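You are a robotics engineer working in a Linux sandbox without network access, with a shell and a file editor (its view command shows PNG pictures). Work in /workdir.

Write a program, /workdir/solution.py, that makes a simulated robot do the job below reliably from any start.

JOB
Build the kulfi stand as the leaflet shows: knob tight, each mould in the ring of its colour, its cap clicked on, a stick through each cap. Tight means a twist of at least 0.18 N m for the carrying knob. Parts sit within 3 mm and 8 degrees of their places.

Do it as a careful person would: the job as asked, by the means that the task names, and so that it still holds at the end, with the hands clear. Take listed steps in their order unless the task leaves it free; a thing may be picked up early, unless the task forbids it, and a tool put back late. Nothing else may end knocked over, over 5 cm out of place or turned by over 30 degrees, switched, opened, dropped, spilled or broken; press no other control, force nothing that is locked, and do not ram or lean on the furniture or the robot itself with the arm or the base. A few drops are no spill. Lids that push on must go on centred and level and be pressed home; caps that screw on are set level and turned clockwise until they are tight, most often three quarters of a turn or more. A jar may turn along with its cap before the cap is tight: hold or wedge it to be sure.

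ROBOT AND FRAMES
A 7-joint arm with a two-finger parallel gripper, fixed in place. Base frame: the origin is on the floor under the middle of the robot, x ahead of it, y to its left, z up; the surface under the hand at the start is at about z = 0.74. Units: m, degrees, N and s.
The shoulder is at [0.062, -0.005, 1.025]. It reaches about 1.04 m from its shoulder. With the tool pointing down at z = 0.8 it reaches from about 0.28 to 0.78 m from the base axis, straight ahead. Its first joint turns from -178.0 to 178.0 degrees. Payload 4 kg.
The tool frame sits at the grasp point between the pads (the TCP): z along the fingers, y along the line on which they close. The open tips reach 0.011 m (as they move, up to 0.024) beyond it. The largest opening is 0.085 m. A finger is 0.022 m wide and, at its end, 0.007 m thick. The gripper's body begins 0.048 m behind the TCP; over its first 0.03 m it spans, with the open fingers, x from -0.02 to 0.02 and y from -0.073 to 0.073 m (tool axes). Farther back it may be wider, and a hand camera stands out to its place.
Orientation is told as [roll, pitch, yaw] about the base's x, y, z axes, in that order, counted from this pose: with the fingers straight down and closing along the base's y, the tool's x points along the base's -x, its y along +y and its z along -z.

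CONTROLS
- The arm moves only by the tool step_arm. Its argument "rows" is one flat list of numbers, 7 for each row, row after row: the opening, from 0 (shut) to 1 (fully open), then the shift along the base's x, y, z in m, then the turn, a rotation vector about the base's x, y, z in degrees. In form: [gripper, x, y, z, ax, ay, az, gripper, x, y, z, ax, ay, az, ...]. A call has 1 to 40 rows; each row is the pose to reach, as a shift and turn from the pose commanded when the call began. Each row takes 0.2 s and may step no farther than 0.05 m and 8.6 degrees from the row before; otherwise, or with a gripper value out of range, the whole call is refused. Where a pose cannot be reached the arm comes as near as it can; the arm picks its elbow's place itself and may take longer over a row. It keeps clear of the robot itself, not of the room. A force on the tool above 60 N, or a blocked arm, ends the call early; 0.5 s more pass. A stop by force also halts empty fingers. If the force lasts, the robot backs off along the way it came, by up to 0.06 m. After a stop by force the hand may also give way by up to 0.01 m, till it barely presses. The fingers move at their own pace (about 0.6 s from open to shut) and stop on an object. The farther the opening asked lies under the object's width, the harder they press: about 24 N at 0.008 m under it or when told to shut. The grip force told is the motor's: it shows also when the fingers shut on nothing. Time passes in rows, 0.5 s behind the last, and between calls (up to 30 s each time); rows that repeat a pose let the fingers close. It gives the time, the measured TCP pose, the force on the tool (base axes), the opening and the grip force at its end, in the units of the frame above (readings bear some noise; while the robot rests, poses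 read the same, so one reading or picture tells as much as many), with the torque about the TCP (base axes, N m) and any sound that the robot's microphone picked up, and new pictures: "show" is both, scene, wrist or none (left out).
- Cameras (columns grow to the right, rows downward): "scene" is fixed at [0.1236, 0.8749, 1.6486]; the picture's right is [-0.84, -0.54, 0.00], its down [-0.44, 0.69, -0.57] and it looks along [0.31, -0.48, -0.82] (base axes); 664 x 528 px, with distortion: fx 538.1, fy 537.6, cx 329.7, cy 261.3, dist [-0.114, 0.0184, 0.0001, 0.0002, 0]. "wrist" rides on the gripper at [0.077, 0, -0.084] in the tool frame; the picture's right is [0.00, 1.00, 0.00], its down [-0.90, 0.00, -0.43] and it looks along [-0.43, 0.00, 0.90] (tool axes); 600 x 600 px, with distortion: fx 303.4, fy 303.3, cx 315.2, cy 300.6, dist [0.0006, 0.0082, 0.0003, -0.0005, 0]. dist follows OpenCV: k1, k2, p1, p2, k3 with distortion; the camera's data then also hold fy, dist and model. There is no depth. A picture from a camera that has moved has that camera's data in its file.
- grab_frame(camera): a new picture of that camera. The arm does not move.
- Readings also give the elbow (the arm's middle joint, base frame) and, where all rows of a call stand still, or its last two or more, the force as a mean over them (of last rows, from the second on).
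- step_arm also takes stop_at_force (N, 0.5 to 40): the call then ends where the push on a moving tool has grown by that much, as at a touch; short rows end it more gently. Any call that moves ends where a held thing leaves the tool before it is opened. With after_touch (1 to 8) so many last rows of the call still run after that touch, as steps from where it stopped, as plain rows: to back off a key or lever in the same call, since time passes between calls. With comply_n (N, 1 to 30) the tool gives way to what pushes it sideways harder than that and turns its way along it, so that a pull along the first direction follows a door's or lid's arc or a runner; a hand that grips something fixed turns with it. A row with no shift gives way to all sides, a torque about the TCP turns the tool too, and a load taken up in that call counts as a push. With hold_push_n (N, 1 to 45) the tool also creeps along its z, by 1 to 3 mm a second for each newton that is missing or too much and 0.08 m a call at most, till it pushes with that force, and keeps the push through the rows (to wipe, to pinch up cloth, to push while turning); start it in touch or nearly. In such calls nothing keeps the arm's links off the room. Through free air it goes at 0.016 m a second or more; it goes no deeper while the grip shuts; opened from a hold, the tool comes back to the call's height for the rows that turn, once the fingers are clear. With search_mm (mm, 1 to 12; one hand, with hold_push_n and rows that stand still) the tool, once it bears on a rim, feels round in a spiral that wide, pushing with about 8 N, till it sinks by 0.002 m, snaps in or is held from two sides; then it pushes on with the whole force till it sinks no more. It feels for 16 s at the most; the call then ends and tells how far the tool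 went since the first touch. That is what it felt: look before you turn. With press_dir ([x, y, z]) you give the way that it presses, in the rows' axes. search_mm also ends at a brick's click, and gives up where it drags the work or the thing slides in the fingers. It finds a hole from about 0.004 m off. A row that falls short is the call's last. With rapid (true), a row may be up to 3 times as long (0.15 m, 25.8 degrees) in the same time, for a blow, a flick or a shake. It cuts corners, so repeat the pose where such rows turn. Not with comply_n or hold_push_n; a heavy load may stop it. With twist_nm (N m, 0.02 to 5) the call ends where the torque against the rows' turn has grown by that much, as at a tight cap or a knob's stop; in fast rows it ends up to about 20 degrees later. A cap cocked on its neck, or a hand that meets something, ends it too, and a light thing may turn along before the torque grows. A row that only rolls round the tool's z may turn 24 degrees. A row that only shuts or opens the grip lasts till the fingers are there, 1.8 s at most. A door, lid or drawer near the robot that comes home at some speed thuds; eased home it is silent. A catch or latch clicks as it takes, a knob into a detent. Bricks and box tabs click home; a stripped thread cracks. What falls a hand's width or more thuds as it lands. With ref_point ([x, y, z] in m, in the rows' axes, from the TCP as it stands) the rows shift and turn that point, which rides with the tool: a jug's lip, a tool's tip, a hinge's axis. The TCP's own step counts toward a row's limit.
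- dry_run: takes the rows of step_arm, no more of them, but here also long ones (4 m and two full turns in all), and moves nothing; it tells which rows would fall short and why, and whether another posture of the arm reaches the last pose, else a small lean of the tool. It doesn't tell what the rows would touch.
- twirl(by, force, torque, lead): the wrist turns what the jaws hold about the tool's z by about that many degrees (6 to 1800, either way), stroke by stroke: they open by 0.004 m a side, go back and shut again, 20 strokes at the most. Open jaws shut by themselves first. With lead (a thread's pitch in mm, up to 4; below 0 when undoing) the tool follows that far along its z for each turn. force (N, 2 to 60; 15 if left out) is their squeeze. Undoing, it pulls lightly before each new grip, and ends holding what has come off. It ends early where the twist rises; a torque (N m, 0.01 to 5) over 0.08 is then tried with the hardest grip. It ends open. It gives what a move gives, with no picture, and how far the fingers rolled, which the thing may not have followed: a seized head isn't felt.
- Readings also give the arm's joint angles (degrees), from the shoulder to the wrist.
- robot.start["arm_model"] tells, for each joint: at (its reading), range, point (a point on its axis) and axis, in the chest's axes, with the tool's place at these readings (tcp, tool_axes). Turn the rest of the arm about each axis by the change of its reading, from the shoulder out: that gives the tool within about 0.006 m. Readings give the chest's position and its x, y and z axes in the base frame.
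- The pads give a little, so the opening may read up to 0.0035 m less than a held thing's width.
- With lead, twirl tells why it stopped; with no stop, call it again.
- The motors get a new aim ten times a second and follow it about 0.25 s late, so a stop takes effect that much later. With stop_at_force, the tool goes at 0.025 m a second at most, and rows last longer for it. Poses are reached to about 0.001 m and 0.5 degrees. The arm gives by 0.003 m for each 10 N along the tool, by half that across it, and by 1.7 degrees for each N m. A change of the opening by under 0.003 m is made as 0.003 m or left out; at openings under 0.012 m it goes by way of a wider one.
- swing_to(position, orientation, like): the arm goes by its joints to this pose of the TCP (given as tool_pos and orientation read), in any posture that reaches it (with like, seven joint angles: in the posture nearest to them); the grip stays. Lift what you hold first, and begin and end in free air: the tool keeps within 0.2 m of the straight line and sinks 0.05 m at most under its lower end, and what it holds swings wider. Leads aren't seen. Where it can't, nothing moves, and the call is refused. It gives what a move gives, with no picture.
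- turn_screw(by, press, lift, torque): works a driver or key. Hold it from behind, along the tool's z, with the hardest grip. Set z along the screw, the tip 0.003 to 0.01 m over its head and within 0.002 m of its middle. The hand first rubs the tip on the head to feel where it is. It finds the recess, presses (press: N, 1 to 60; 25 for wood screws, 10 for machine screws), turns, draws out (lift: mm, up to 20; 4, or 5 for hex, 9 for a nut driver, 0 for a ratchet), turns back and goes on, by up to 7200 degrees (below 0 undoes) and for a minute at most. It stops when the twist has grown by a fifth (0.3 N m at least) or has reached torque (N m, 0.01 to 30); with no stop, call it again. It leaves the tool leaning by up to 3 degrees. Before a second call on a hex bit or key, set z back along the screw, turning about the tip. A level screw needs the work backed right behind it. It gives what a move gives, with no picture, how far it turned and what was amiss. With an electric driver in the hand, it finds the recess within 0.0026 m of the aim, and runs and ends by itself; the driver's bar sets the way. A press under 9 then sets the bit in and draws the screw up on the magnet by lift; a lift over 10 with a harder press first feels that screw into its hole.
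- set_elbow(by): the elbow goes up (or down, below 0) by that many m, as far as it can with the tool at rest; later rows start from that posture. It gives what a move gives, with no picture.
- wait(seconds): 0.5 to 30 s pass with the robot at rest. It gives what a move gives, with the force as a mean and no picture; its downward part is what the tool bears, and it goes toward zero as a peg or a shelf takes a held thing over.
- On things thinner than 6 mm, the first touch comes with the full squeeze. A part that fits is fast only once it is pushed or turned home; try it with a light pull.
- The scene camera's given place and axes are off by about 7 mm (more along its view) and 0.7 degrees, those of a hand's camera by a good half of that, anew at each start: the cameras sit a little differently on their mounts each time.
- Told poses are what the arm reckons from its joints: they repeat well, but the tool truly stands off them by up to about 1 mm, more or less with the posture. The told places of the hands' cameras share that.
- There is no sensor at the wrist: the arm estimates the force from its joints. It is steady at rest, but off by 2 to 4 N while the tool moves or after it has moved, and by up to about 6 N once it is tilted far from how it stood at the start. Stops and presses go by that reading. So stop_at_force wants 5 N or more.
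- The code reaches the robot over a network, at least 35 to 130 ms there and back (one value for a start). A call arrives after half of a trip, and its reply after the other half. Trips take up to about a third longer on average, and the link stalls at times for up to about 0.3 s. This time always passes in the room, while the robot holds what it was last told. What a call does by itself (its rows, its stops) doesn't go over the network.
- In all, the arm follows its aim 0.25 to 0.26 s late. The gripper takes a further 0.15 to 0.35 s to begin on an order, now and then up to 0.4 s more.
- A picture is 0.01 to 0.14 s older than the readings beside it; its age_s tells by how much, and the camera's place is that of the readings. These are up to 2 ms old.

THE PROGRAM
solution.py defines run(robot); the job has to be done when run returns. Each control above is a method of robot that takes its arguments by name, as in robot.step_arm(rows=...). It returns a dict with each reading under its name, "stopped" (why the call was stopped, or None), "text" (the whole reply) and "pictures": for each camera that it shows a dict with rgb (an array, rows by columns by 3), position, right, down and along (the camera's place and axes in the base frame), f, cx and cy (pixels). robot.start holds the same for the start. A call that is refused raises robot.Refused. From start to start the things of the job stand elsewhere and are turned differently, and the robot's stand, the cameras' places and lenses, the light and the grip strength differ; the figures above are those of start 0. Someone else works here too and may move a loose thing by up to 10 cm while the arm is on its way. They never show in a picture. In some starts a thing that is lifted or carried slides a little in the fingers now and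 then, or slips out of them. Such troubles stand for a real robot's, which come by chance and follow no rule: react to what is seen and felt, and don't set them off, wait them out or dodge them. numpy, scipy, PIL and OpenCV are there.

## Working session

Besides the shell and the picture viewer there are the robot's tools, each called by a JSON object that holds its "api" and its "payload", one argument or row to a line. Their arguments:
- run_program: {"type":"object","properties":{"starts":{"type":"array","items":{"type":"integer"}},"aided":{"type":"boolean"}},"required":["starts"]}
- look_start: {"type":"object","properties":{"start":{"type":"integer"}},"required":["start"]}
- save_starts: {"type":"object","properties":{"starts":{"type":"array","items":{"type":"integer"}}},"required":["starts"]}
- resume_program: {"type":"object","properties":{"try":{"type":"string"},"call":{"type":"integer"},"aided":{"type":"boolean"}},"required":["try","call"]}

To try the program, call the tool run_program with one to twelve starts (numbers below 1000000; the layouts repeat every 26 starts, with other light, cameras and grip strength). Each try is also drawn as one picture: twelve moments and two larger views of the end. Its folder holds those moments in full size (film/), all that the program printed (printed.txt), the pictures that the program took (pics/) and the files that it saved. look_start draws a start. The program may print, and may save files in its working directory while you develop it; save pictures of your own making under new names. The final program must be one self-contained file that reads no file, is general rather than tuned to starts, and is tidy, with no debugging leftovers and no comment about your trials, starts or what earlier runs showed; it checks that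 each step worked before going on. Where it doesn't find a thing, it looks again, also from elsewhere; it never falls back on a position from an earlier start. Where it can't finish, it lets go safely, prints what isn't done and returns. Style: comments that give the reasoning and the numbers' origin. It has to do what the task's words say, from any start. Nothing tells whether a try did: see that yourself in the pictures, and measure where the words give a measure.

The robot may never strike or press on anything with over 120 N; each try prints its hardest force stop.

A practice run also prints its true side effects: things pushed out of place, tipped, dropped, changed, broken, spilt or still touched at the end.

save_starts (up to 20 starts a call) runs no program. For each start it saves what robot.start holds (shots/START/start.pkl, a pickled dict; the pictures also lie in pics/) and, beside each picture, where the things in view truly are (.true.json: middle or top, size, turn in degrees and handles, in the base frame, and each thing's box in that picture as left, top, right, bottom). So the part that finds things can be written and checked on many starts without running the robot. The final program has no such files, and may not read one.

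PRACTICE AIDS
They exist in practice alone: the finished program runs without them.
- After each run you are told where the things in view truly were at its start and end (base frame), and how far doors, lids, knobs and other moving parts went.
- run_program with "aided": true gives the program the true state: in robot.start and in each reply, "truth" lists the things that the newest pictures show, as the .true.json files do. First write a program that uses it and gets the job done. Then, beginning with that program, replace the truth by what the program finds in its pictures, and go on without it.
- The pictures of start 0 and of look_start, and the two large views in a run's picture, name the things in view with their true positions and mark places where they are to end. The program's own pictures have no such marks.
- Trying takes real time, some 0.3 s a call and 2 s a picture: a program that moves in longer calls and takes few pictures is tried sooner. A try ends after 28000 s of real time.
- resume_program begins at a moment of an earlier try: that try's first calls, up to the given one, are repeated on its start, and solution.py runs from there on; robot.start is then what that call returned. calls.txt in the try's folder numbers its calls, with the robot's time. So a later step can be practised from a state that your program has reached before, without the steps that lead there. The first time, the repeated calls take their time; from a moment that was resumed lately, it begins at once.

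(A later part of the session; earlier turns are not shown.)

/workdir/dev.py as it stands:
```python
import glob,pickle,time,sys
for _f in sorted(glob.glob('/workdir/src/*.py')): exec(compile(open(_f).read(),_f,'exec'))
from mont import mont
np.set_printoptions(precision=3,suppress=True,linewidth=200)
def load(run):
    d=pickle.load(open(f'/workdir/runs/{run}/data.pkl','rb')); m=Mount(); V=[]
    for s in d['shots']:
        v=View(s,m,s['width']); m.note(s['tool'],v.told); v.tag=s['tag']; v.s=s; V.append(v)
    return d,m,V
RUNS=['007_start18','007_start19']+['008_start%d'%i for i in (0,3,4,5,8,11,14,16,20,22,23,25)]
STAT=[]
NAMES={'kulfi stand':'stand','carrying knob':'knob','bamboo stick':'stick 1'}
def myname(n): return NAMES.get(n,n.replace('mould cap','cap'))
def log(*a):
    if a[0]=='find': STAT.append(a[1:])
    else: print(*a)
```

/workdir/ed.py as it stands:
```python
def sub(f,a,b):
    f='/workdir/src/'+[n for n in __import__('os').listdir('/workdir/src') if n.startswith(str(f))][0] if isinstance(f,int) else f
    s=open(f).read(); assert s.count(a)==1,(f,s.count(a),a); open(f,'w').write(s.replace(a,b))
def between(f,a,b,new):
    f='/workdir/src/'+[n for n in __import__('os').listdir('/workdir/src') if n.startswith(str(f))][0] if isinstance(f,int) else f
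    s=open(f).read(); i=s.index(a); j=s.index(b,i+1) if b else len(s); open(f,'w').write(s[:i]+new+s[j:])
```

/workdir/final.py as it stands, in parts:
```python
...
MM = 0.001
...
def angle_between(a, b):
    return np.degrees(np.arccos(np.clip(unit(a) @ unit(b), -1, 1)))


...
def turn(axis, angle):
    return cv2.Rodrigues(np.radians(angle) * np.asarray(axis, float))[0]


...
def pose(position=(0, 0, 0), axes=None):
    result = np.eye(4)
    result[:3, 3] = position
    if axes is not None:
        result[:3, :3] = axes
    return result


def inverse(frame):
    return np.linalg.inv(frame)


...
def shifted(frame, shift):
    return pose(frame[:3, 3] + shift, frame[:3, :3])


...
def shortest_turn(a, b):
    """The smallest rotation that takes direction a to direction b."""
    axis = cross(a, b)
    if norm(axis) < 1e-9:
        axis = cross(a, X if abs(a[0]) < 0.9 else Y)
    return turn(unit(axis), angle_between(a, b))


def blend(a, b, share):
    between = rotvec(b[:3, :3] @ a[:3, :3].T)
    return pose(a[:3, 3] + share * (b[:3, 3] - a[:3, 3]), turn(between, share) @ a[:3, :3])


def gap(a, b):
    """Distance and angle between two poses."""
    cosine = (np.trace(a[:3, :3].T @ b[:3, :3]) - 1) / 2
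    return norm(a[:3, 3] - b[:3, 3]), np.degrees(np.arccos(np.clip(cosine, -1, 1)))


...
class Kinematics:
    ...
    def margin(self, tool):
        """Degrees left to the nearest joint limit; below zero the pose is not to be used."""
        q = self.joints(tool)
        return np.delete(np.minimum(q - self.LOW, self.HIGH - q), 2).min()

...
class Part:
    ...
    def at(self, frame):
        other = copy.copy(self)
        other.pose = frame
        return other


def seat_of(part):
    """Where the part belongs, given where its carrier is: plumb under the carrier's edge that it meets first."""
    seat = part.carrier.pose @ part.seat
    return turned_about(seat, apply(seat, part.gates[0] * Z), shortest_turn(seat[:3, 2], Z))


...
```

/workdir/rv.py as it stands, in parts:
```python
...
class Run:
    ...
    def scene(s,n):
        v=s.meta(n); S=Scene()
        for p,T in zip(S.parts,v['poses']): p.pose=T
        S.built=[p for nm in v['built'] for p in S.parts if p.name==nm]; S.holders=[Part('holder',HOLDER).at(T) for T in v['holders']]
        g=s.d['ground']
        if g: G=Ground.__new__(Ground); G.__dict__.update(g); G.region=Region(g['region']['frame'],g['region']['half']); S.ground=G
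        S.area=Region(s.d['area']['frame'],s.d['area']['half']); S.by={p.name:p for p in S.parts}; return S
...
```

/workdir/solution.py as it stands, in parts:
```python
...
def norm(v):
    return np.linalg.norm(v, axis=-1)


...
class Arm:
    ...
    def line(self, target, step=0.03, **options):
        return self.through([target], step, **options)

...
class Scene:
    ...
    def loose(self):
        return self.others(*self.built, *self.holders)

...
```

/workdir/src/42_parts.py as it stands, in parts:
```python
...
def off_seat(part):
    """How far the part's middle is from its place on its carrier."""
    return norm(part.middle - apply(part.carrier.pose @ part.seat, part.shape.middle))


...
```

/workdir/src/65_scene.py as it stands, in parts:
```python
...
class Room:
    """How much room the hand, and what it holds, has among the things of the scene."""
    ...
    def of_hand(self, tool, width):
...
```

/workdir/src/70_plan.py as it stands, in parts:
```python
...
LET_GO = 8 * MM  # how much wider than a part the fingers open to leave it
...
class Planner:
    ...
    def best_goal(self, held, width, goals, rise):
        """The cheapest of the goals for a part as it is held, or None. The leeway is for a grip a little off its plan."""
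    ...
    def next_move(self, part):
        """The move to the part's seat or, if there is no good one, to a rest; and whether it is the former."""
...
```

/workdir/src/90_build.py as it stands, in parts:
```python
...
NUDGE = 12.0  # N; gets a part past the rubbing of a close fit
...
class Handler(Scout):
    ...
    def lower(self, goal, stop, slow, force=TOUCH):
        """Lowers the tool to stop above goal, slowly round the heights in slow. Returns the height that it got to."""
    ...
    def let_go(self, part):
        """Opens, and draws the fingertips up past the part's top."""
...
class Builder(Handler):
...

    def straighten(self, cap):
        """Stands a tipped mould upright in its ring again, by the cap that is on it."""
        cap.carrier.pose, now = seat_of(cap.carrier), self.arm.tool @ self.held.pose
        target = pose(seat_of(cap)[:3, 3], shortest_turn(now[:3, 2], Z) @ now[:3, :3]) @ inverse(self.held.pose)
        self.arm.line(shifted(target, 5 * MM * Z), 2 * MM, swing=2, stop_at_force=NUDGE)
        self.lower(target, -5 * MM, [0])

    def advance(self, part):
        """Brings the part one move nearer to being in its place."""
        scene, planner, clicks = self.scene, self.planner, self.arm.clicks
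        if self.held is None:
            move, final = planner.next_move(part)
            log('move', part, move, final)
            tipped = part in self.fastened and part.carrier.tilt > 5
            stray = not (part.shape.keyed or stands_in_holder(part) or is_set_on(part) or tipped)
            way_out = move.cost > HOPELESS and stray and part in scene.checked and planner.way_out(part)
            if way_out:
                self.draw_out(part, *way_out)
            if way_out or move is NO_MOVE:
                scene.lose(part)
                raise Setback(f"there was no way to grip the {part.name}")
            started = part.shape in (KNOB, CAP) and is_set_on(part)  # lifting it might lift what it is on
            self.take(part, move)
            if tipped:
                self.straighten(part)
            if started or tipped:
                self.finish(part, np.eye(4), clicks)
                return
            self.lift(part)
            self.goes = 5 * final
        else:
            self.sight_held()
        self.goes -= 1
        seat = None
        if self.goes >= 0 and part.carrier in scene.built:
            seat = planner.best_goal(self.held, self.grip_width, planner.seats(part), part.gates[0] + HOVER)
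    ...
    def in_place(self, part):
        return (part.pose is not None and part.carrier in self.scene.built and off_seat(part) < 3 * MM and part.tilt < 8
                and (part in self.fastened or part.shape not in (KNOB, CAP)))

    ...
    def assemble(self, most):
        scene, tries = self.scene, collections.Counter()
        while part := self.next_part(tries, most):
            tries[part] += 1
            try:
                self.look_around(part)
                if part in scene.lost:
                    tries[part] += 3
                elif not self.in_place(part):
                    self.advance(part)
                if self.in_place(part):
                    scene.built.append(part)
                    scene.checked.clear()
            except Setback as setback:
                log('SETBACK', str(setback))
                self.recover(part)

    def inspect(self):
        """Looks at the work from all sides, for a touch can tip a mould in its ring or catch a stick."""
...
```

```bash
cd /workdir && cut -c1-190 runs/031_start109/log.txt | head -60; cat src/20_arm.py
```

```text
1272.0    stand pic 4 [-0.2  0.1 -0.5  0.   0.  -0.1] sup 0.54/0.54 seen 30.6 
1272.0    carrier pic 4 [  0.5  -0.2   0.8  10.1 -15.8   0. ] sup 0.53/0.26 seen 4.8 
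1272.0    carrier pic 4 [ 0.2 -0.6 -0.4 -0.8 -0.4  0. ] sup 0.44/0.44 seen 5.1 
1272.0    carrier pic 4 [-0.4 -0.  -0.4  0.  -0.   0. ] sup 0.51/0.51 seen 5.8 
1272.0    carrier pic 4 [-0.4  0.2 -0.3 -0.3 -0.   0. ] sup 0.49/0.49 seen 5.8 
1272.0    placed pic 4 [-0.3  0.3 -0.5  1.  -0.5  0. ] sup 0.72/0.80 seen 1.7  0.6
1272.0    z 266.3 F [-1.8 -1.4  1.3] T [ 0.46 -0.09  0.11] w 84.6 built ['green cap', 'stick for the blue cap', 'stick for the green cap', 'stick for the yellow cap', 'stick for the red cap'
1272.0 == green cap final cost 4.5 slant -16 w 15/29 tcp [ 1.  0. 39.] call 11
1286.6    close pic 5 [-0.7  0.4  0.2 -0.   0.1  0. ] sup 0.78/0.78 seen 0.9  0.98
1288.7    close pic 6 [ 0.1  0.   0.8  0.1 -0.   0. ] sup 0.74/0.74 seen 1.7  0.99
1290.6    at grasp [ 0.52 -0.53 -0.46] F [ 0.5 -0.8  1.9]
1292.0    closed 14.0 23.0 F [ 0.6 -1.   2. ]
1296.5    call 19 stopped in row 7: FORCE
1296.5    lowered -5.0 [-6.78 -5.3   4.95] F [-3.3  0.  -0.2]
1312.3    z 116.2 F [-14.   -5.2  45.2] T [1.51 0.35 0.42] w 14.0 pressed [ -6.2  -11.3   38.22]
1318.0    stand pic 7 [-0.2  0.3  0.2  0.   0.  -0.3] sup 0.62/0.61 seen 4.7 
1318.0    carrier pic 7 [-1.1 -0.4  0.1  0.4  0.5  0. ] sup 0.29/0.36 seen 1.0 
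1318.0    placed pic 7 [-0.8 -0.6  0.2  0.7  0.9  0. ] sup 0.30/0.36 seen 1.0  1.0
1318.0    around green cap F [ 0.  -0.7 -0.3]
1324.5    aim off 2.02 0.41 F [-0.8 -2.1  1.7]
1333.8 == green cap final cost 5.7 slant -12 w 15/29 tcp [-1.  0. 39.] call 49
1348.9    close pic 12 [-0.2 -0.1  0.2  0.9 -0.7  0. ] sup 0.72/0.69 seen 0.9  0.98
1351.0    close pic 13 [-0.2 -0.1  0.2  1.2 -0.8  0. ] sup 0.69/0.70 seen 1.7  0.99
1352.8    at grasp [0.27 0.12 0.42] F [0.6 0.5 2. ]
1354.4    closed 14.0 24.0 F [0.6 0.5 2.1]
1361.5    held pic 14 [ 0.9 -0.1 -0.2 -0.4  1.1  0. ] sup 0.58/0.57 seen 0.7 
1361.5    stand pic 14 [ 0.3  0.1 -0.2  0.   0.   0.1] sup 0.71/0.71 seen 3.6 
1361.5    carrier pic 14 [-0.2 -0.2  0.   0.2  0.3  0. ] sup 0.33/0.41 seen 0.4 
1366.8    held pic 15 [-0.5  0.1  0.5 -0.7 -0.   0. ] sup 0.46/0.56 seen 0.8 
1366.8    stand pic 15 [ 0.1  0.  -0.3  0.   0.   0. ] sup 0.71/0.71 seen 6.4 
1366.8    carrier pic 15 [-0.2  0.1 -0.   0.7  0.3  0. ] sup 0.33/0.45 seen 0.6 
1372.5    lowered -5.0 [ 0.58  0.22 -0.26] F [-0.1 -1.   7.7]
1386.6    call 77 stops so far: 1|stopped in row 2: the arm was blocked
1386.6    z 114.7 F [-1.9  0.8  5.8] T [ 0.23  0.29 -0.06] w 14.0 pressed [0. 0. 0.]
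1388.2    call 78 stops so far: 1
1389.3    call 79 stops so far: 1
1390.1    call 80 stops so far: 1
1390.1    stand pic 16 [ 0.   0.  -0.2  0.   0.   0.1] sup 0.70/0.71 seen 3.7 
1390.1    carrier pic 16 [ 0.2 -0.9 -0.1 -0.2  0.3  0. ] sup 0.66/0.67 seen 0.8 
1390.1    placed pic 16 [ 0.  -0.1 -0.1  0.5 -0.2  0. ] sup 0.67/0.66 seen 0.8  0.1
1390.1 == stick for the green cap final cost 1.0 slant 4 w 5/19 tcp [ -1.   0. 121.] call 80
1397.6    call 81 stops so far: 1
1399.7    call 82 stops so far: 1
1400.5    call 83 stops so far: 1
1400.5    close pic 17 [ 2.4 -3.5 -0.   1.6  0.5  0. ] sup 0.41/0.20 seen 0.5  0.0
1400.5    SETBACK something has been moved F [ 0.8 -0.5  2.9]
1400.5    around stick for the green cap F [ 0.8 -0.5  2.9]
1403.7    call 84 stops so far: 1
1403.7    aim off 1.76 0.48 F [-0.7 -0.7  1.5]
1404.5    call 85 stops so far: 1
1405.5    call 86 stops so far: 1
1407.3    call 87 stops so far: 1
1408.1    call 88 stops so far: 1
1409.7    call 89 stops so far: 1
1410.5    call 90 stops so far: 1
1412.3    call 91 stops so far: 1
1413.1    call 92 stops so far: 1
1413.1 find stick for the green cap [0.38 0.8  1.   3.4 ] [ 556. -592.  739.]  pic 21
1413.1    grounded stick for the green cap 3.24 F [ 0.2 -2.3  1.7]
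1413.1 == stick for the green cap final cost inf  call 92
# ---------------------------------------------------------------- the arm

class Kinematics:
    """The arm with its elbow straight up (third joint at zero), which is the posture it is kept in."""

    # Well inside the joints' ranges. Near zero at the fourth the arm is stretched, and at the sixth its wrist flips.
    LOW = np.array([-170, -20, -1, 17, -125, 14, -160])
    HIGH = np.array([170, 115, 1, 138, 125, 112, 160])

    def __init__(self, start):
        model = start["arm_model"]
        points = np.array(model["point"])
        self.shoulder = np.array(start["chest position"]) + [*points[0, :2], points[1, 2]]
        self.upper = norm(points[3] - points[1])
        self.fore = norm(points[5] - points[3])
        self.hand = norm(points[5] - model["tcp"])

    def azimuth(self, point):
        return heading(np.asarray(point)[:2] - self.shoulder[:2])

    def radius(self, point):
        return norm(np.asarray(point)[:2] - self.shoulder[:2])

    def joints(self, tool):
        """Joint angles for a tool pose; an arm that is too short comes out stretched."""
        along = tool[:3, 2]
        wrist = tool[:3, 3] - self.hand * along - self.shoulder
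        cosine = (wrist @ wrist - self.upper ** 2 - self.fore ** 2) / (2 * self.upper * self.fore)
        elbow = np.arccos(np.clip(cosine, -1, 1))
        lift = (np.arctan2(np.hypot(wrist[0], wrist[1]), wrist[2])
                - np.arctan2(self.fore * np.sin(elbow), self.upper + self.fore * np.cos(elbow)))
        swing = heading(wrist)
        forearm = np.sin(lift + elbow) * towards(swing) + np.cos(lift + elbow) * Z
        hinge = unit(cross(forearm, along))
        return np.array([swing, np.degrees(lift), 0.0, np.degrees(elbow),
                         signed_angle(towards(swing + 90), hinge, -forearm), angle_between(forearm, along),
                         signed_angle(hinge, -tool[:3, 1], -along)])

    def margin(self, tool):
        """Degrees left to the nearest joint limit; below zero the pose is not to be used."""
        q = self.joints(tool)
        return np.delete(np.minimum(q - self.LOW, self.HIGH - q), 2).min()

    def polar(self, tool):
        """A pose as azimuth, radius, height, lean (a level rotation vector) and spin about the fingers."""
        azimuth = self.azimuth(tool[:3, 3])
        axes = turn(Z, -azimuth) @ tool[:3, :3]
        lean = shortest_turn(-Z, axes[:, 2])
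        last_joint = self.joints(tool)[6]
        spin = last_joint + wrap(heading(lean.T @ axes[:, 0]) - last_joint)
        return np.array([azimuth, self.radius(tool[:3, 3]), tool[2, 3], *rotvec(lean), spin])

    def from_polar(self, values):
        azimuth, radius, height, *lean, spin = values
        return pose([*(self.shoulder + radius * towards(azimuth))[:2], height],
                    turn(Z, azimuth) @ turn(lean, 1) @ tool_axes(spin))

    def drawn_in(self, tool):
        """The pose, moved level towards the shoulder as far as it takes to be in reach."""
        inwards = -towards(self.azimuth(tool[:3, 3] - self.hand * tool[:3, 2]))
        for _ in range(300):
            if self.joints(tool)[3] >= self.LOW[3] - 4:
                break
            tool = shifted(tool, 1.5 * MM * inwards)
        return tool

    def arc(self, start, end):
        """Poses from start to end, round the shoulder, spinning the way that does not wind the wrist up."""
        a, b = self.polar(start), self.polar(end)
        count = int(np.ceil(max(gap(start, end)[0] / 0.025, np.abs(b - a).max() / 6.0, 1)))
        return [self.drawn_in(self.from_polar(a + (b - a) * i / count)) for i in range(1, count)] + [end]


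class Arm:
    """Moves the tool through poses. Rows count from the pose last commanded, which is not told: aim keeps track of it."""

    FULL_OPENING = 0.085
    GIVE = 0.68 * MM  # for each newton; measured as the tool's lag behind its aim when it presses down

    def __init__(self, robot):
        self.robot = robot
        self.kin = Kinematics(robot.start)
        self.reply = robot.start
        self.opening = self.FULL_OPENING
        self.aim = self.tool
        self.clicks = 0

    @property
    def tool(self):
        axes = Rotation.from_euler("xyz", self.reply["orientation"], degrees=True).as_matrix()
        return pose(self.reply["tool_pos"], axes @ np.diag([-1.0, 1.0, -1.0]))

    @property
    def width(self):
        return self.reply["width"]

    @property
    def force(self):
        return np.array(self.reply["force"])

    @property
    def torque(self):
        return np.array(self.reply["ft_torque"])

    def call(self, control, **arguments):
        try:
            self.reply = getattr(self.robot, control)(**arguments)
        except self.robot.Refused as refusal:
            raise Setback(f"the robot refused a move ({refusal})") from refusal
        self.clicks += bool(re.search(r"heard.*(snap|click)", self.reply["text"]))

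    def follow(self, poses, **options):
        """One row for each pose. Returns whether all of them were run."""
        for first in range(0, len(poses), 40):
            batch = poses[first:first + 40]
            rows = [[min(self.opening / self.FULL_OPENING, 1.0), *(p[:3, 3] - self.aim[:3, 3]),
                     *rotvec(p[:3, :3] @ self.aim[:3, :3].T)] for p in batch]
            self.call("step_arm", rows=np.ravel(rows).tolist(), **options)
            if self.reply["stopped"] or "out of reach" in self.reply["text"]:
                self.aim = self.tool
                return False
            self.aim = shifted(self.tool, -self.GIVE * self.force[2] * Z) if "hold_push_n" in options else batch[-1]
        return True

    def through(self, waypoints, step=0.03, swing=7.0, **options):
        """Straight lines through the waypoints, at most step metres and swing degrees a row (0.2 s)."""
        poses, last = [], self.aim
        for waypoint in waypoints:
            distance, angle = gap(last, waypoint)
            count = int(max(distance / step, angle / swing) * 0.99) + 1
            poses += [blend(last, waypoint, (i + 1) / count) for i in range(count)]
            last = waypoint
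        return self.follow(poses, **options)

    def line(self, target, step=0.03, **options):
        return self.through([target], step, **options)

    def rise(self, height, step=0.01, **options):
        return self.line(self.kin.drawn_in(shifted(self.aim, height * Z)), step, **options)

    def stay(self, rows=1, **options):
        return self.follow([self.aim] * rows, **options)

    def ease(self):
        """Takes any push off, so that the hand does not spring forward when it comes free."""
        if gap(self.aim, self.tool)[0] > 1 * MM:
            self.line(self.tool, 5 * MM)

    def grip(self, opening):
        self.opening = max(opening, 0.0)
        self.stay(2)

    def swing(self, target):
        """Goes to a pose by the joints, ending with the elbow up."""
        axes = target[:3, :3] @ np.diag([-1.0, 1.0, -1.0])
        self.call("swing_to", position=target[:3, 3].tolist(), like=self.kin.joints(target).tolist(),
                  orientation=Rotation.from_matrix(axes).as_euler("xyz", degrees=True).tolist())
        self.aim = self.tool
```

```bash
cd /workdir && export OMP_NUM_THREADS=1 OPENBLAS_NUM_THREADS=1 && python rv.py 031_start109 6 7 9 13 14 15 && ls runs/031_start109 && grep -n "" runs/031_start109/calls.txt | sed -n '540,552p' | cut -c1-250; cat devlog.py
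```

```text
calls.txt
dev.pkl
film
film.png
log.txt
pics
printed.txt
solution.py
540:540 1285.8 s step_arm
541:541 1286.6 s step_arm
542:542 1288.0 s step_arm
543:543 1288.7 s step_arm
544:544 1290.6 s step_arm
545:545 1292.0 s step_arm
546:546 1294.6 s step_arm
547:547 1296.5 s step_arm
548:548 1297.5 s step_arm
549:549 1298.5 s step_arm
550:550 1299.5 s step_arm
551:551 1300.4 s step_arm
552:552 1301.4 s step_arm


# ---- DEV ONLY
import pickle, time as _time, traceback as _tb
np.set_printoptions(precision=2, suppress=True, linewidth=200)
_LOG = open('log.txt', 'w'); _SNAP = []
def _p(*a): print('%6.1f' % B.arm.reply['time'], *a, file=_LOG, flush=True)
_N = {'kulfi stand': 'stand', 'carrying knob': 'knob', 'bamboo stick': 'stick'}
def _err(part):
    T = [t for t in (_TRUTH[0] or []) if part.name.startswith(_N.get(t['name'], t['name'].replace('mould cap', 'cap')))]
    if not T: return ''
    t = min(T, key=lambda t: norm(part.middle - t['centre']))
    return 'err %s tilt %.1f/%s' % (((part.middle - t['centre']) / MM).round(1), part.tilt, t['tilt'])
_LAST = {}; _CUR = [None]; _TRUTH = [None]; _CALLS = [0]; _PICS = [0]
_call = Arm.call
def _c(self, control, **a):
    _call(self, control, **a); _CALLS[0] += 1
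    if self.reply.get('pictures'):
        _TRUTH[0] = self.reply.get('truth'); _PICS[0] += 1
        for t in _TRUTH[0] or []:
            o = _LAST.get(t['name']); _LAST[t['name']] = t
            if o and o['centre'][2] > .735 and 'stick' not in t['name'] and norm(np.subtract(o['centre'], t['centre'])) > 0.004 and not (_CUR[0] or '').startswith(_N.get(t['name'], t['name'].replace('mould cap', 'cap'))):
                _p('   TRUTH moved', t['name'], o['centre'], t['centre'], t['tilt'], 'pic', _PICS[0])
    odd = [l for l in self.reply['text'].split('\n') if not re.match(r'(time|mean force|joints allow|tool_pos|orientation|force|ft_torque|width|gripper_force|joint angles|elbow|chest)', l) and 'picture' not in l and '.png' not in l and l.strip()]
    odd = [l for l in odd if not re.match(r'(ran|Ran|done|Done)', l)]
    if odd: _p('   call', _CALLS[0], '|'.join(odd).replace('the force on the tool changed by as much as was asked','FORCE').split('; the commanded pose')[0][:300])
Arm.call = _c
def log(kind, *a):
    arm = B.arm
    if kind == 'find':
        _p('find', a[0], np.array(a[1:5]), a[5].middle.round(3) * 1000, _err(a[5]), 'pic', _PICS[0])
    elif kind == 'move':
        part, m, final = a; _CUR[0] = part.name
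        _p('==', part.name, 'final' if final else 'REST', 'cost %.1f' % m.cost, '' if m is NO_MOVE else 'slant %.0f w %.0f/%.0f tcp %s' % (angle_between(m.tool[:3, 2], -Z) * np.sign(m.tool[2, 0]), m.width / MM, m.opening / MM, (m.tool[:3, 3] / MM).round()), 'call', _CALLS[0])
    elif a and isinstance(a[0], Fit):
        f = a[0]; _p('  ', kind, 'pic', _PICS[0], f.change.round(1), 'sup %.2f/%.2f seen %.1f' % (f.support, getattr(f, 'other', f).support, f.seen), _err(f.part), *a[1:])
        v = B.view; _SNAP.append((kind, _PICS[0], f.part.name, f.pose))
    elif kind == 'confirm':
        if a[1] + 0.5 * a[2] < 0.8: _p('   confirm', a[0].name, np.array(a[1:]), 'pic', _PICS[0], _err(a[0]))
    elif kind == 'at grasp':
        _p('   at grasp', ((arm.tool - a[1])[:3, 3] / MM), 'F', arm.force)
    elif kind == 'closed':
        _p('   closed %.1f' % (arm.width / MM), arm.reply['gripper_force'], 'F', arm.force)
    elif kind == 'placed':
        p = a[0]; _p('   placed', ((inverse(p.carrier.pose @ p.seat) @ p.pose)[:3, 3] / MM).round(1), _err(p), *a[1:])
    elif kind == 'text':
        _p('   z %.1f' % ((arm.tool[2, 3] - TABLE_Z) / MM), 'F', arm.force, 'T', arm.torque, 'w %.1f' % (arm.width / MM), *a)
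    else:
        _p('  ', kind, *[round(x, 2) if isinstance(x, float) else x for x in a], 'F', arm.force)
_VIEWS = []
_look = Scout.look
def _l(self):
    v = _look(self); P = self.arm.reply['pictures']['wrist']
    _VIEWS.append({k: x for k, x in P.items() if k != 'rgb'} | dict(n=_PICS[0], call=_CALLS[0], width=v.width, truth=_TRUTH[0], poses=[p.pose for p in self.scene.parts], built=[p.name for p in self.scene.built], held=self.held and (self.held.name, self.held.pose), holders=[h.pose for h in self.scene.holders]))
    return v
Scout.look = _l
_run = run
def run(robot):
    t0 = _time.process_time()
    try: _run(robot)
    except Exception as e:
        _p(_tb.format_exc()); print('EXC', repr(e)[:200])
    finally:
        g = B.scene.ground
        pickle.dump(dict(views=_VIEWS, snaps=_SNAP, mount=B.mount.__dict__, area=B.scene.area and B.scene.area.__dict__, ground=g and g.__dict__ | dict(region=g.region.__dict__), start={k: v for k, v in robot.start.items() if k != 'pictures'}), open('dev.pkl', 'wb'))
        _p('END calls', _CALLS[0], 'pics', _PICS[0], 'cpu %.0f' % (_time.process_time() - t0))
_init = Scout.__init__
def _i(self, robot):
    global B
    B = self; _init(self, robot)
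Scout.__init__ = _i
_nm = Planner.next_move
def _n(self, part):
    _VIEWS.append(dict(_VIEWS[-1] if _VIEWS else {}, n=1000 + _CALLS[0], call=_CALLS[0], poses=[p.pose for p in self.scene.parts], built=[p.name for p in self.scene.built], holders=[h.pose for h in self.scene.holders], held=None))
    return _nm(self, part)
Planner.next_move = _n
```

View /workdir/v/a.png

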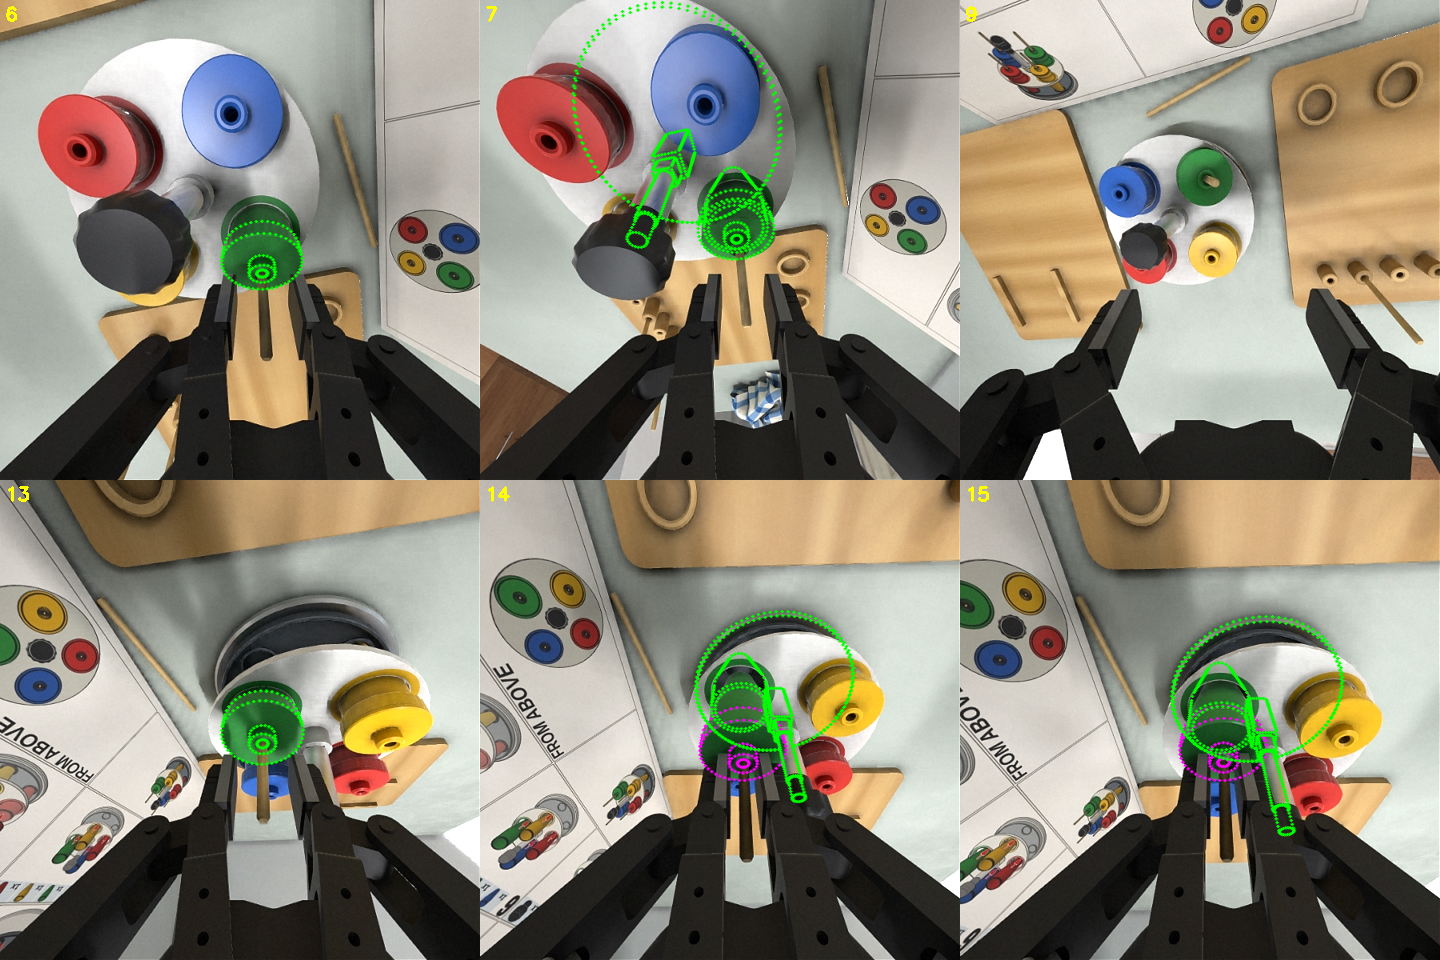

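```bash
cd /workdir && export OMP_NUM_THREADS=1 OPENBLAS_NUM_THREADS=1 && cat src/42_parts.py && sed -n '/^def find_on_carrier/,/^def [a-z_]*(/p' src/55_search.py && python - <<'E'
from rv import *
R=Run('031_start109')
for v in R.d['views']:
    if v['call']<95:
        S=R.scene(v['n']); c=S.by['green cap']; m=S.by['green mould']; s=S.by['stick for the green cap']
        print(v['n'],v['call'],[(None if p.pose is None else ((p.middle/MM).round(1).tolist(),round(p.tilt,1),None if p.carrier.pose is None else round(off_seat(p)/MM,1))) for p in (m,c,s)])
E
```

```text
# The parts' sizes in mm were measured by fitting these models to close pictures from several sides.
RING_OFFSET = 36.0  # the rings' middles lie this far along both sides of the square post
RING_PLACES = [(RING_OFFSET * x, RING_OFFSET * y) for x, y in ((1, 1), (1, -1), (-1, -1), (-1, 1))]
STAND = Shape([Solid((78, 2.5), (80, 4.4), (80, 7.4), (78, 10)), Solid((8.85, 10), (8.85, 58), square=True),
               Solid((5.9, 58), (5.9, 74.2), square=True), Solid((4.9, 74.2), (4.9, 118.2)),
               Solid((4.05, 118.2), (4.05, 132))], [mark(78, 10)])
DISH = Shape([Solid((72.9, 0), (72.9, 6.4)), Solid((13.85, 4), (13.85, 18), square=True)],
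             [mark(70.25, 6.4), mark(9.6, 18, square=True)])
PLATE = Shape([Solid((79.8, 0), (79.8, 5)), Solid((12.8, 5), (12.8, 18.8))],
              [mark(6.5, 18.8, square=True)] + [mark(size, 5, at=at) for at in RING_PLACES for size in (22.5, 26.85)])
SPACER = Shape([Solid((8.85, 0), (8.85, 42.6))], [mark(size, *end) for size in (5.75, 8.42) for end in ((42.6, 1), (0, -1))])
KNOB = Shape([Solid((9.5, 0), (9.5, 13)), Solid((9.5, 13), (16.3, 17), (16.3, 29), (14.05, 32))],
             [mark(4.6, 0, -1), mark(14.05, 32)])
MOULD = Shape([Solid((10.85, 0), (20.3, 43.5), (20.3, 72))], [mark(17.55, 72)])
CAP = Shape([Solid((23.45, 0), (23.75, 11.2)), Solid((7.45, 11.2), (7.45, 18.8))],
            [mark(3.1, 18.5), mark(21, 0, -1), mark(21, 8.5, -1), mark(3.1, 8.5, -1)], hollow=(21, 8.5))
STICK = Shape([Solid((2, 0), (2.7, 1), (2.7, 124), (2, 125))])
HOLDER = Shape([Solid((8.7, 0), (8.7, 26.5))])  # the wooden socket that a stick waits in
COLOURS = ("blue", "green", "yellow", "red")  # the plate's rings, in the order of RING_PLACES


class Part:
    """A thing of the job. Seen from any side, each of its paints lies within paint_gap of its middle."""

    def __init__(self, name, shape, paints=("edge",), paint_gap=11 * MM):
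        self.name, self.shape, self.paints, self.paint_gap = name, shape, paints, paint_gap
        self.pose = self.carrier = self.seat = self.gates = None

    def on(self, carrier, height, gates, at=(0, 0)):
        """Its place in the carrier's frame, in mm. Gates are the heights where it has to get past an edge."""
        self.carrier, self.seat = carrier, pose(np.array([*at, height]) * MM)
        self.gates = (np.array(gates) - height) * MM
        return self

    @property
    def middle(self):
        return apply(self.pose, self.shape.middle)

    @property
    def tilt(self):
        return angle_between(self.pose[:3, 2], Z)

    @property
    def plain(self):
        """Whether it is of one colour all over."""
        return len(self.paints) == 1 and self.paints[0] != "edge"

    def at(self, frame):
        other = copy.copy(self)
        other.pose = frame
        return other


def seat_of(part):
    """Where the part belongs, given where its carrier is: plumb under the carrier's edge that it meets first."""
    seat = part.carrier.pose @ part.seat
    return turned_about(seat, apply(seat, part.gates[0] * Z), shortest_turn(seat[:3, 2], Z))


def off_seat(part):
    """How far the part's middle is from its place on its carrier."""
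    return norm(part.middle - apply(part.carrier.pose @ part.seat, part.shape.middle))


def is_set_on(part):
    """Whether the part sits upright over its seat and is past its first gate."""
    offset = part.pose[:3, 3] - seat_of(part)[:3, 3]
    return norm(offset[:2]) < 5 * MM and -5 * MM < offset[2] < part.gates[0] - 1.5 * MM and part.tilt < 8


def stands_in_holder(part):
    return part.shape is STICK and part.tilt < 10 and part.pose[2, 3] < BOARD_Z + HOLDER.height + 5 * MM


def holder_of(stick):
    return Part("holder", HOLDER).at(pose([*apply(stick.pose, 13 * MM * Z)[:2], BOARD_Z]))


def sockets_beside(holders, away):
    """Points on top of the four low rings and the peg that share a board with the holders. Wood on wood, they show
    too faintly to be searched for; their places (mm from the holders' middle) and sizes have 1.5 mm to spare."""
    places = np.array([holder.pose[:3, 3] for holder in holders])
    across = cross(np.linalg.svd(places - places.mean(0))[2][0], Z)
    loops = [loop(size * MM, 9 * MM, False, (185 * MM, (52.5 - 70 * n) * MM)) for n in range(4) for size in (12.5, 19)]
    loops += [loop(6.5 * MM, height * MM, False, (0, -97.5 * MM)) for height in (8, 16)]
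    board = pose(places.mean(0), turn(Z, heading(across * (across @ away))))
    return apply(board, np.vstack([points for points, _ in loops]))


def parts_of_the_job():
    """In the leaflet's order."""
    stand = Part("stand", STAND)
    dish = Part("drip dish", DISH, ("slate",), 13 * MM).on(stand, 10, (132, 58))
    plate = Part("holder plate", PLATE, COLOURS, 36 * MM).on(stand, 58, (132, 118.2, 74.2))
    spacer = Part("spacer tube", SPACER).on(stand, 76.8, (132, 118.2))
    knob = Part("knob", KNOB, ("black",), 1 * MM).on(stand, 119.4, (132,))
    moulds = [Part(f"{colour} mould", MOULD, (colour,), 1 * MM).on(plate, -44, (5, -36), at)
              for colour, at in zip(COLOURS, RING_PLACES)]
    caps = [Part(f"{colour} cap", CAP, (colour,), 1 * MM).on(mould, 64, (72,)) for colour, mould in zip(COLOURS, moulds)]
    sticks = [Part(f"stick for the {cap.name}", STICK, ("edge", "wood"), 4 * MM).on(cap, -61, (19.2,)) for cap in caps]
    return [stand, dish, plate, spacer, knob, *moulds, *caps, *sticks]
def find_on_carrier(part, views, others):
    """The pose of a part that was let go over its seat, and has slid home or caught on a gate; or None."""
    fits = []
    for height in (0, *part.gates):
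        guess = part.at(shifted(seat_of(part), height * Z))
        near = showing(guess, views, 4)
        if len(near) > 1:
            guess = guess.at(best_spin(guess, near, others)) if part.shape.keyed else guess
            fit = track(guess, near, (1, 1, 1, 1, 1, 3 * part.shape.keyed), (1.5, 1.5, 3, 4, 4, 0), others)
            fits += [fit] * bool(holds_up(fit, near, others))
    return max(fits, key=lambda fit: fit.support).pose if fits else None
1 3 [([491.0, -530.8, 790.1], np.float64(0.1), np.float64(0.9)), ([490.9, -530.9, 827.4], np.float64(0.1), np.float64(0.1)), ([490.7, -530.7, 819.6], np.float64(0.5), np.float64(0.3))]
2 6 [([491.0, -530.8, 790.1], np.float64(0.1), np.float64(0.9)), ([490.9, -530.9, 827.4], np.float64(0.1), np.float64(0.1)), ([490.7, -530.7, 819.6], np.float64(0.5), np.float64(0.3))]
3 9 [([491.0, -530.8, 790.1], np.float64(0.1), np.float64(0.9)), ([490.9, -530.9, 827.4], np.float64(0.1), np.float64(0.1)), ([490.7, -530.7, 819.6], np.float64(0.5), np.float64(0.3))]
4 11 [([491.0, -530.8, 790.1], np.float64(0.1), np.float64(0.9)), ([490.9, -530.9, 827.4], np.float64(0.1), np.float64(0.1)), ([490.7, -530.7, 819.6], np.float64(0.5), np.float64(0.3))]
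1011 11 [([494.8, -528.6, 791.6], np.float64(18.9), np.float64(4.1)), ([484.5, -535.1, 826.9], np.float64(18.6), np.float64(0.1)), ([486.4, -533.5, 818.9], np.float64(19.6), np.float64(0.6))]
5 13 [([494.8, -528.6, 791.6], np.float64(18.9), np.float64(4.1)), ([484.5, -535.1, 826.9], np.float64(18.6), np.float64(0.1)), ([486.4, -533.5, 818.9], np.float64(19.6), np.float64(0.6))]
6 15 [([494.8, -528.6, 791.6], np.float64(18.9), np.float64(4.1)), ([483.9, -534.8, 827.1], np.float64(18.5), np.float64(0.8)), ([486.4, -533.5, 818.9], np.float64(19.6), np.float64(0.8))]
7 39 [([491.2, -529.9, 790.0], np.float64(0.0), np.float64(0.0)), ([491.2, -529.9, 827.4], np.float64(0.0), np.float64(0.0)), ([486.4, -533.5, 818.9], np.float64(19.6), np.float64(6.0))]
8 42 [([490.7, -529.6, 790.0], np.float64(0.0), np.float64(0.0)), None, ([486.4, -533.5, 818.9], np.float64(19.6), None)]
9 45 [([490.7, -529.6, 790.0], np.float64(0.0), np.float64(0.0)), None, ([486.4, -533.5, 818.9], np.float64(19.6), None)]
10 47 [([490.7, -529.6, 790.0], np.float64(0.0), np.float64(0.0)), None, ([486.4, -533.5, 818.9], np.float64(19.6), None)]
11 49 [([490.7, -529.6, 790.0], np.float64(0.0), np.float64(0.0)), None, ([486.4, -533.5, 818.9], np.float64(19.6), None)]
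1049 49 [([490.7, -529.6, 790.0], np.float64(0.0), np.float64(0.0)), ([486.1, -534.9, 826.9], np.float64(14.0), np.float64(7.0)), ([487.1, -534.1, 821.0], np.float64(17.4), np.float64(1.9))]
12 51 [([490.7, -529.6, 790.0], np.float64(0.0), np.float64(0.0)), ([486.1, -534.9, 826.9], np.float64(14.0), np.float64(7.0)), ([487.1, -534.1, 821.0], np.float64(17.4), np.float64(1.9))]
13 53 [([490.7, -529.6, 790.0], np.float64(0.0), np.float64(0.0)), ([485.9, -535.0, 827.1], np.float64(15.1), np.float64(7.2)), ([487.1, -534.1, 821.0], np.float64(17.4), np.float64(1.7))]
14 59 [([490.7, -529.6, 790.0], np.float64(0.0), np.float64(0.0)), None, ([487.1, -534.1, 821.0], np.float64(17.4), None)]
15 62 [([491.0, -529.5, 790.0], np.float64(0.0), np.float64(0.0)), None, ([487.1, -534.1, 821.0], np.float64(17.4), None)]
16 80 [([491.2, -529.4, 790.0], np.float64(0.0), np.float64(0.0)), ([491.2, -529.4, 827.4], np.float64(0.0), np.float64(0.0)), ([487.1, -534.1, 821.0], np.float64(17.4), np.float64(6.3))]
1080 80 [([491.5, -530.3, 789.9], np.float64(0.3), np.float64(0.9)), ([491.7, -530.3, 827.2], np.float64(0.3), np.float64(0.1)), ([487.1, -534.1, 821.0], np.float64(17.4), np.float64(6.2))]
17 83 [([491.5, -530.3, 789.9], np.float64(0.3), np.float64(0.9)), ([491.7, -530.3, 827.2], np.float64(0.3), np.float64(0.1)), ([487.1, -534.1, 821.0], np.float64(17.4), np.float64(6.2))]
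18 85 [([491.5, -530.3, 789.9], np.float64(0.3), np.float64(0.9)), ([491.7, -530.3, 827.2], np.float64(0.3), np.float64(0.1)), None]
19 88 [([491.5, -530.3, 789.9], np.float64(0.3), np.float64(0.9)), ([491.7, -530.3, 827.2], np.float64(0.3), np.float64(0.1)), None]
20 90 [([491.5, -530.3, 789.9], np.float64(0.3), np.float64(0.9)), ([491.7, -530.3, 827.2], np.float64(0.3), np.float64(0.1)), None]
21 92 [([491.5, -530.3, 789.9], np.float64(0.3), np.float64(0.9)), ([491.7, -530.3, 827.2], np.float64(0.3), np.float64(0.1)), None]
1092 92 [([491.5, -530.3, 789.9], np.float64(0.3), np.float64(0.9)), ([491.7, -530.3, 827.2], np.float64(0.3), np.float64(0.1)), ([556.1, -591.7, 742.6], np.float64(90.0), np.float64(117.5))]
1092 92 [([491.5, -530.3, 789.9], np.float64(0.3), np.float64(0.9)), ([491.7, -530.3, 827.2], np.float64(0.3), np.float64(0.1)), ([556.1, -591.7, 742.6], np.float64(90.0), np.float64(117.5))]
1092 92 [([491.5, -530.3, 789.9], np.float64(0.3), np.float64(0.9)), ([491.7, -530.3, 827.2], np.float64(0.3), np.float64(0.1)), ([556.1, -591.7, 742.6], np.float64(90.0), np.float64(117.5))]
1092 92 [([491.5, -530.3, 789.9], np.float64(0.3), np.float64(0.9)), ([491.7, -530.3, 827.2], np.float64(0.3), np.float64(0.1)), ([556.1, -591.7, 742.6], np.float64(90.0), np.float64(117.5))]
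1092 92 [([491.5, -530.3, 789.9], np.float64(0.3), np.float64(0.9)), ([491.7, -530.3, 827.2], np.float64(0.3), np.float64(0.1)), ([556.1, -591.7, 742.6], np.float64(90.0), np.float64(117.5))]
22 94 [([491.5, -530.3, 789.9], np.float64(0.3), np.float64(0.9)), ([491.7, -530.3, 827.2], np.float64(0.3), np.float64(0.1)), ([556.1, -591.7, 742.6], np.float64(90.0), np.float64(117.5))]
```

```bash
cd /workdir && export OMP_NUM_THREADS=1 OPENBLAS_NUM_THREADS=1 && python - <<'E'
from rv import *
R=Run('031_start109')
S=R.scene(1011); c=S.by['green cap']; m=S.by['green mould']; s=S.by['stick for the green cap']
P=Planner(S,R.K); mv,f=P.next_move(c); print(mv.cost)
held=c.at(inverse(mv.tool)); now=mv.start; c.pose=None
m.pose=seat_of(m); s.pose=seat_of(c)@s.seat
t=pose(seat_of(c)[:3,3],shortest_turn(now[:3,2],Z)@now[:3,:3])
room=Room(S)
for a in range(-90,91,10):
    T=t@pose(axes=turn(Z,a))@mv.tool
    print(a,round(room.of_hand(T,mv.width)/MM,1),round(room.of_hand(T,mv.width+LET_GO)/MM,1),round(R.K.margin(T),1),round(angle_between(T[:3,2],-Z)), [round(room.of_hand(blend(now@mv.tool,shifted(T,5*MM*Z),k),mv.width)/MM,1) for k in (.25,.5,.75)])
seats=[(gap(seat, now)[1]/10, seat) for _, seat in P.seats(c)]
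g=P.best_goal(held,mv.width,seats,5*MM); print(gap(g,t), gap(mv.goal,t))
E
```

```text
4.478747628451564
-90 4.7 5.5 -17.0 16 [np.float64(-1.3), np.float64(-2.5), np.float64(-0.0)]
-80 4.6 5.5 -17.0 16 [np.float64(-0.6), np.float64(-1.9), np.float64(0.3)]
-70 4.6 5.5 -17.0 16 [np.float64(0.1), np.float64(-1.3), np.float64(-1.7)]
-60 1.9 0.9 -17.0 16 [np.float64(0.8), np.float64(-1.2), np.float64(-2.6)]
-50 -2.1 -4.3 -17.0 16 [np.float64(1.5), np.float64(-2.5), np.float64(-2.3)]
-40 -5.0 -6.3 -17.0 16 [np.float64(2.2), np.float64(-2.9), np.float64(-3.5)]
-30 -7.0 -7.9 -17.0 16 [np.float64(2.9), np.float64(-2.7), np.float64(-4.8)]
-20 -6.1 -7.7 -17.0 16 [np.float64(3.6), np.float64(-2.0), np.float64(-6.0)]
-10 -6.8 -7.5 3.1 16 [np.float64(4.2), np.float64(0.1), np.float64(-4.7)]
0 -6.9 -7.0 13.3 16 [np.float64(4.9), np.float64(2.9), np.float64(-2.9)]
10 -5.1 -4.8 21.2 16 [np.float64(5.5), np.float64(4.2), np.float64(1.2)]
20 -0.3 -2.3 27.9 16 [np.float64(4.7), np.float64(3.4), np.float64(3.6)]
30 -0.1 -0.4 33.5 16 [np.float64(4.0), np.float64(2.6), np.float64(3.0)]
40 2.3 2.3 38.4 16 [np.float64(3.3), np.float64(1.8), np.float64(2.5)]
50 4.6 5.2 39.1 16 [np.float64(2.6), np.float64(1.0), np.float64(1.9)]
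60 4.6 5.5 27.9 16 [np.float64(1.9), np.float64(0.3), np.float64(1.3)]
70 3.1 3.3 15.8 16 [np.float64(1.2), np.float64(-0.4), np.float64(0.8)]
80 0.8 0.5 2.8 16 [np.float64(0.6), np.float64(-1.2), np.float64(0.4)]
90 -0.7 -2.0 -10.9 16 [np.float64(-0.1), np.float64(-1.9), np.float64(0.1)]
(np.float64(0.0), np.float64(41.834487651778836)) (np.float64(0.007985576943346213), np.float64(178.1769740632982))
```

```bash
cd /workdir && export OMP_NUM_THREADS=1 OPENBLAS_NUM_THREADS=1 && cat ed.py && python - <<'E'
from ed import *
between(90,'    def straighten(self, cap):','    def advance(self, part):','''    def straighten(self, cap):
        """Stands a tipped mould upright in its ring again by its cap, turned as far as the hand needs it to have room."""
        scene, now = self.scene, self.arm.tool @ self.held.pose
        sticks = [part for part in scene.loose() if part.carrier is cap and norm(part.middle - now[:3, 3]) < 10 * MM]
        cap.carrier.pose = seat_of(cap.carrier)
        for stick in sticks:
            stick.pose = seat_of(cap) @ stick.seat
        seats = [(gap(seat, now)[1] / 10, seat) for _, seat in self.planner.seats(cap)]
        seat = self.planner.best_goal(self.held, self.grip_width, seats, 5 * MM)
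        if seat is not None:
            target = seat @ inverse(self.held.pose)
            if self.arm.line(shifted(target, 5 * MM * Z), 2 * MM, swing=3, stop_at_force=NUDGE):
                self.lower(target, -5 * MM, [0])
        self.let_go(cap)
        cap.pose = seat_of(cap)
        scene.built += [cap, *sticks]
        self.inspect()

''')
sub(90,'''            if tipped:
                self.straighten(part)
            if started or tipped:
''','''            if tipped:
                self.straighten(part)
                return
            if started:
''')
sub(90,'''                if self.in_place(part):
                    scene.built.append(part)
                    scene.checked.clear()''','''                if self.in_place(part) and part not in scene.built:
                    scene.built.append(part)
                    scene.checked.clear()''')
E
sed -n '/def straighten/,/def finish/p' src/90_build.py; python res2.py 028_start109 527 "green cap,stick for the green cap" 6 && python -m py_compile solution.py
```

```text
def sub(f,a,b):
    f='/workdir/src/'+[n for n in __import__('os').listdir('/workdir/src') if n.startswith(str(f))][0] if isinstance(f,int) else f
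    s=open(f).read(); assert s.count(a)==1,(f,s.count(a),a); open(f,'w').write(s.replace(a,b))
def between(f,a,b,new):
    f='/workdir/src/'+[n for n in __import__('os').listdir('/workdir/src') if n.startswith(str(f))][0] if isinstance(f,int) else f
    s=open(f).read(); i=s.index(a); j=s.index(b,i+1) if b else len(s); open(f,'w').write(s[:i]+new+s[j:])
    def straighten(self, cap):
        """Stands a tipped mould upright in its ring again by its cap, turned as far as the hand needs it to have room."""
        scene, now = self.scene, self.arm.tool @ self.held.pose
        sticks = [part for part in scene.loose() if part.carrier is cap and norm(part.middle - now[:3, 3]) < 10 * MM]
        cap.carrier.pose = seat_of(cap.carrier)
        for stick in sticks:
            stick.pose = seat_of(cap) @ stick.seat
        seats = [(gap(seat, now)[1] / 10, seat) for _, seat in self.planner.seats(cap)]
        seat = self.planner.best_goal(self.held, self.grip_width, seats, 5 * MM)
        if seat is not None:
            target = seat @ inverse(self.held.pose)
            if self.arm.line(shifted(target, 5 * MM * Z), 2 * MM, swing=3, stop_at_force=NUDGE):
                self.lower(target, -5 * MM, [0])
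        self.let_go(cap)
        cap.pose = seat_of(cap)
        scene.built += [cap, *sticks]
        self.inspect()

    def advance(self, part):
        """Brings the part one move nearer to being in its place."""
        scene, planner, clicks = self.scene, self.planner, self.arm.clicks
        if self.held is None:
            move, final = planner.next_move(part)
            log('move', part, move, final)
            tipped = part in self.fastened and part.carrier.tilt > 5
            stray = not (part.shape.keyed or stands_in_holder(part) or is_set_on(part) or tipped)
            way_out = move.cost > HOPELESS and stray and part in scene.checked and planner.way_out(part)
            if way_out:
                self.draw_out(part, *way_out)
            if way_out or move is NO_MOVE:
                scene.lose(part)
                raise Setback(f"there was no way to grip the {part.name}")
            started = part.shape in (KNOB, CAP) and is_set_on(part)  # lifting it might lift what it is on
            self.take(part, move)
            if tipped:
                self.straighten(part)
                return
            if started:
                self.finish(part, np.eye(4), clicks)
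                return
            self.lift(part)
            self.goes = 5 * final
        else:
            self.sight_held()
        self.goes -= 1
        seat = None
        if self.goes >= 0 and part.carrier in scene.built:
            seat = planner.best_goal(self.held, self.grip_width, planner.seats(part), part.gates[0] + HOVER)
        if seat is None:
            self.put_down(part)
            return
        spin = inverse(seat_of(part)) @ seat
        self.insert(part, spin)
        self.finish(part, spin, clicks)

    def finish(self, part, spin, clicks):
resume at call 527
```

{"api": "resume_program", "payload": {
  "try": "028_start109",
  "call": 527
}}

```text
start 109: the program ran to its end; ended at 1326 s after 33 calls; force stops 0; side effects: none; picture: runs/032_start109/film.png
truly, at the start (base frame, m): kulfi stand middle [0.491, -0.477, 0.806], turned -135.0 degrees; drip dish middle [0.683, -0.374, 0.759], turned -135.0 degrees; holder plate middle [0.626, -0.169, 0.767], turned -137.0 degrees; spacer tube middle [0.287, -0.58, 0.771], turned 16.0 degrees; red mould middle [0.341, -0.741, 0.786], turned -135.0 degrees; bamboo stick middle [0.309, -0.511, 0.812], turned -135.0 degrees; yellow mould middle [0.366, -0.462, 0.758], turned 170.0 degrees; bamboo stick middle [0.284, -0.536, 0.812], turned -135.0 degrees; green mould middle [0.397, -0.775, 0.776], turned -13.0 degrees; bamboo stick middle [0.26, -0.561, 0.812], turned -135.0 degrees; blue mould middle [0.41, -0.651, 0.786], turned -83.0 degrees; bamboo stick middle [0.235, -0.585, 0.812], turned -135.0 degrees; carrying knob middle [0.06, -0.728, 0.756], turned 162.0 degrees; red mould cap middle [0.38, -0.582, 0.76], turned -135.0 degrees; yellow mould cap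 middle [0.196, -0.761, 0.758], turned -151.0 degrees; green mould cap middle [0.283, -0.668, 0.76], turned 140.0 degrees
truly, at the end (base frame, m): kulfi stand middle [0.492, -0.478, 0.806], turned -136.0 degrees; drip dish middle [0.492, -0.478, 0.759], turned -136.0 degrees; holder plate middle [0.492, -0.478, 0.807], turned -135.0 degrees; spacer tube middle [0.492, -0.478, 0.838], turned -47.0 degrees; red mould middle [0.491, -0.427, 0.79], turned -124.0 degrees; bamboo stick middle [0.492, -0.528, 0.821], turned -110.0 degrees; yellow mould middle [0.44, -0.478, 0.79], turned 102.0 degrees; bamboo stick middle [0.284, -0.536, 0.812], turned -135.0 degrees; green mould middle [0.492, -0.529, 0.79], turned 56.0 degrees; bamboo stick middle [0.556, -0.59, 0.743], turned 147.0 degrees; blue mould middle [0.543, -0.479, 0.79], turned -28.0 degrees; bamboo stick middle [0.235, -0.585, 0.812], turned -135.0 degrees; carrying knob middle [0.492, -0.478, 0.876], turned -144.0 degrees; red mould cap middle [0.491, -0.427, 0.827], turned -124.0 degrees; yellow mould cap middle [0.44, -0.478, 0.827], turned -136.0 degrees; green mould cap middle [0.492, -0.529, 0.827], turned 144.0 degrees
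Not done: stick for the blue cap, stick for the yellow cap, stick for the red cap.
```

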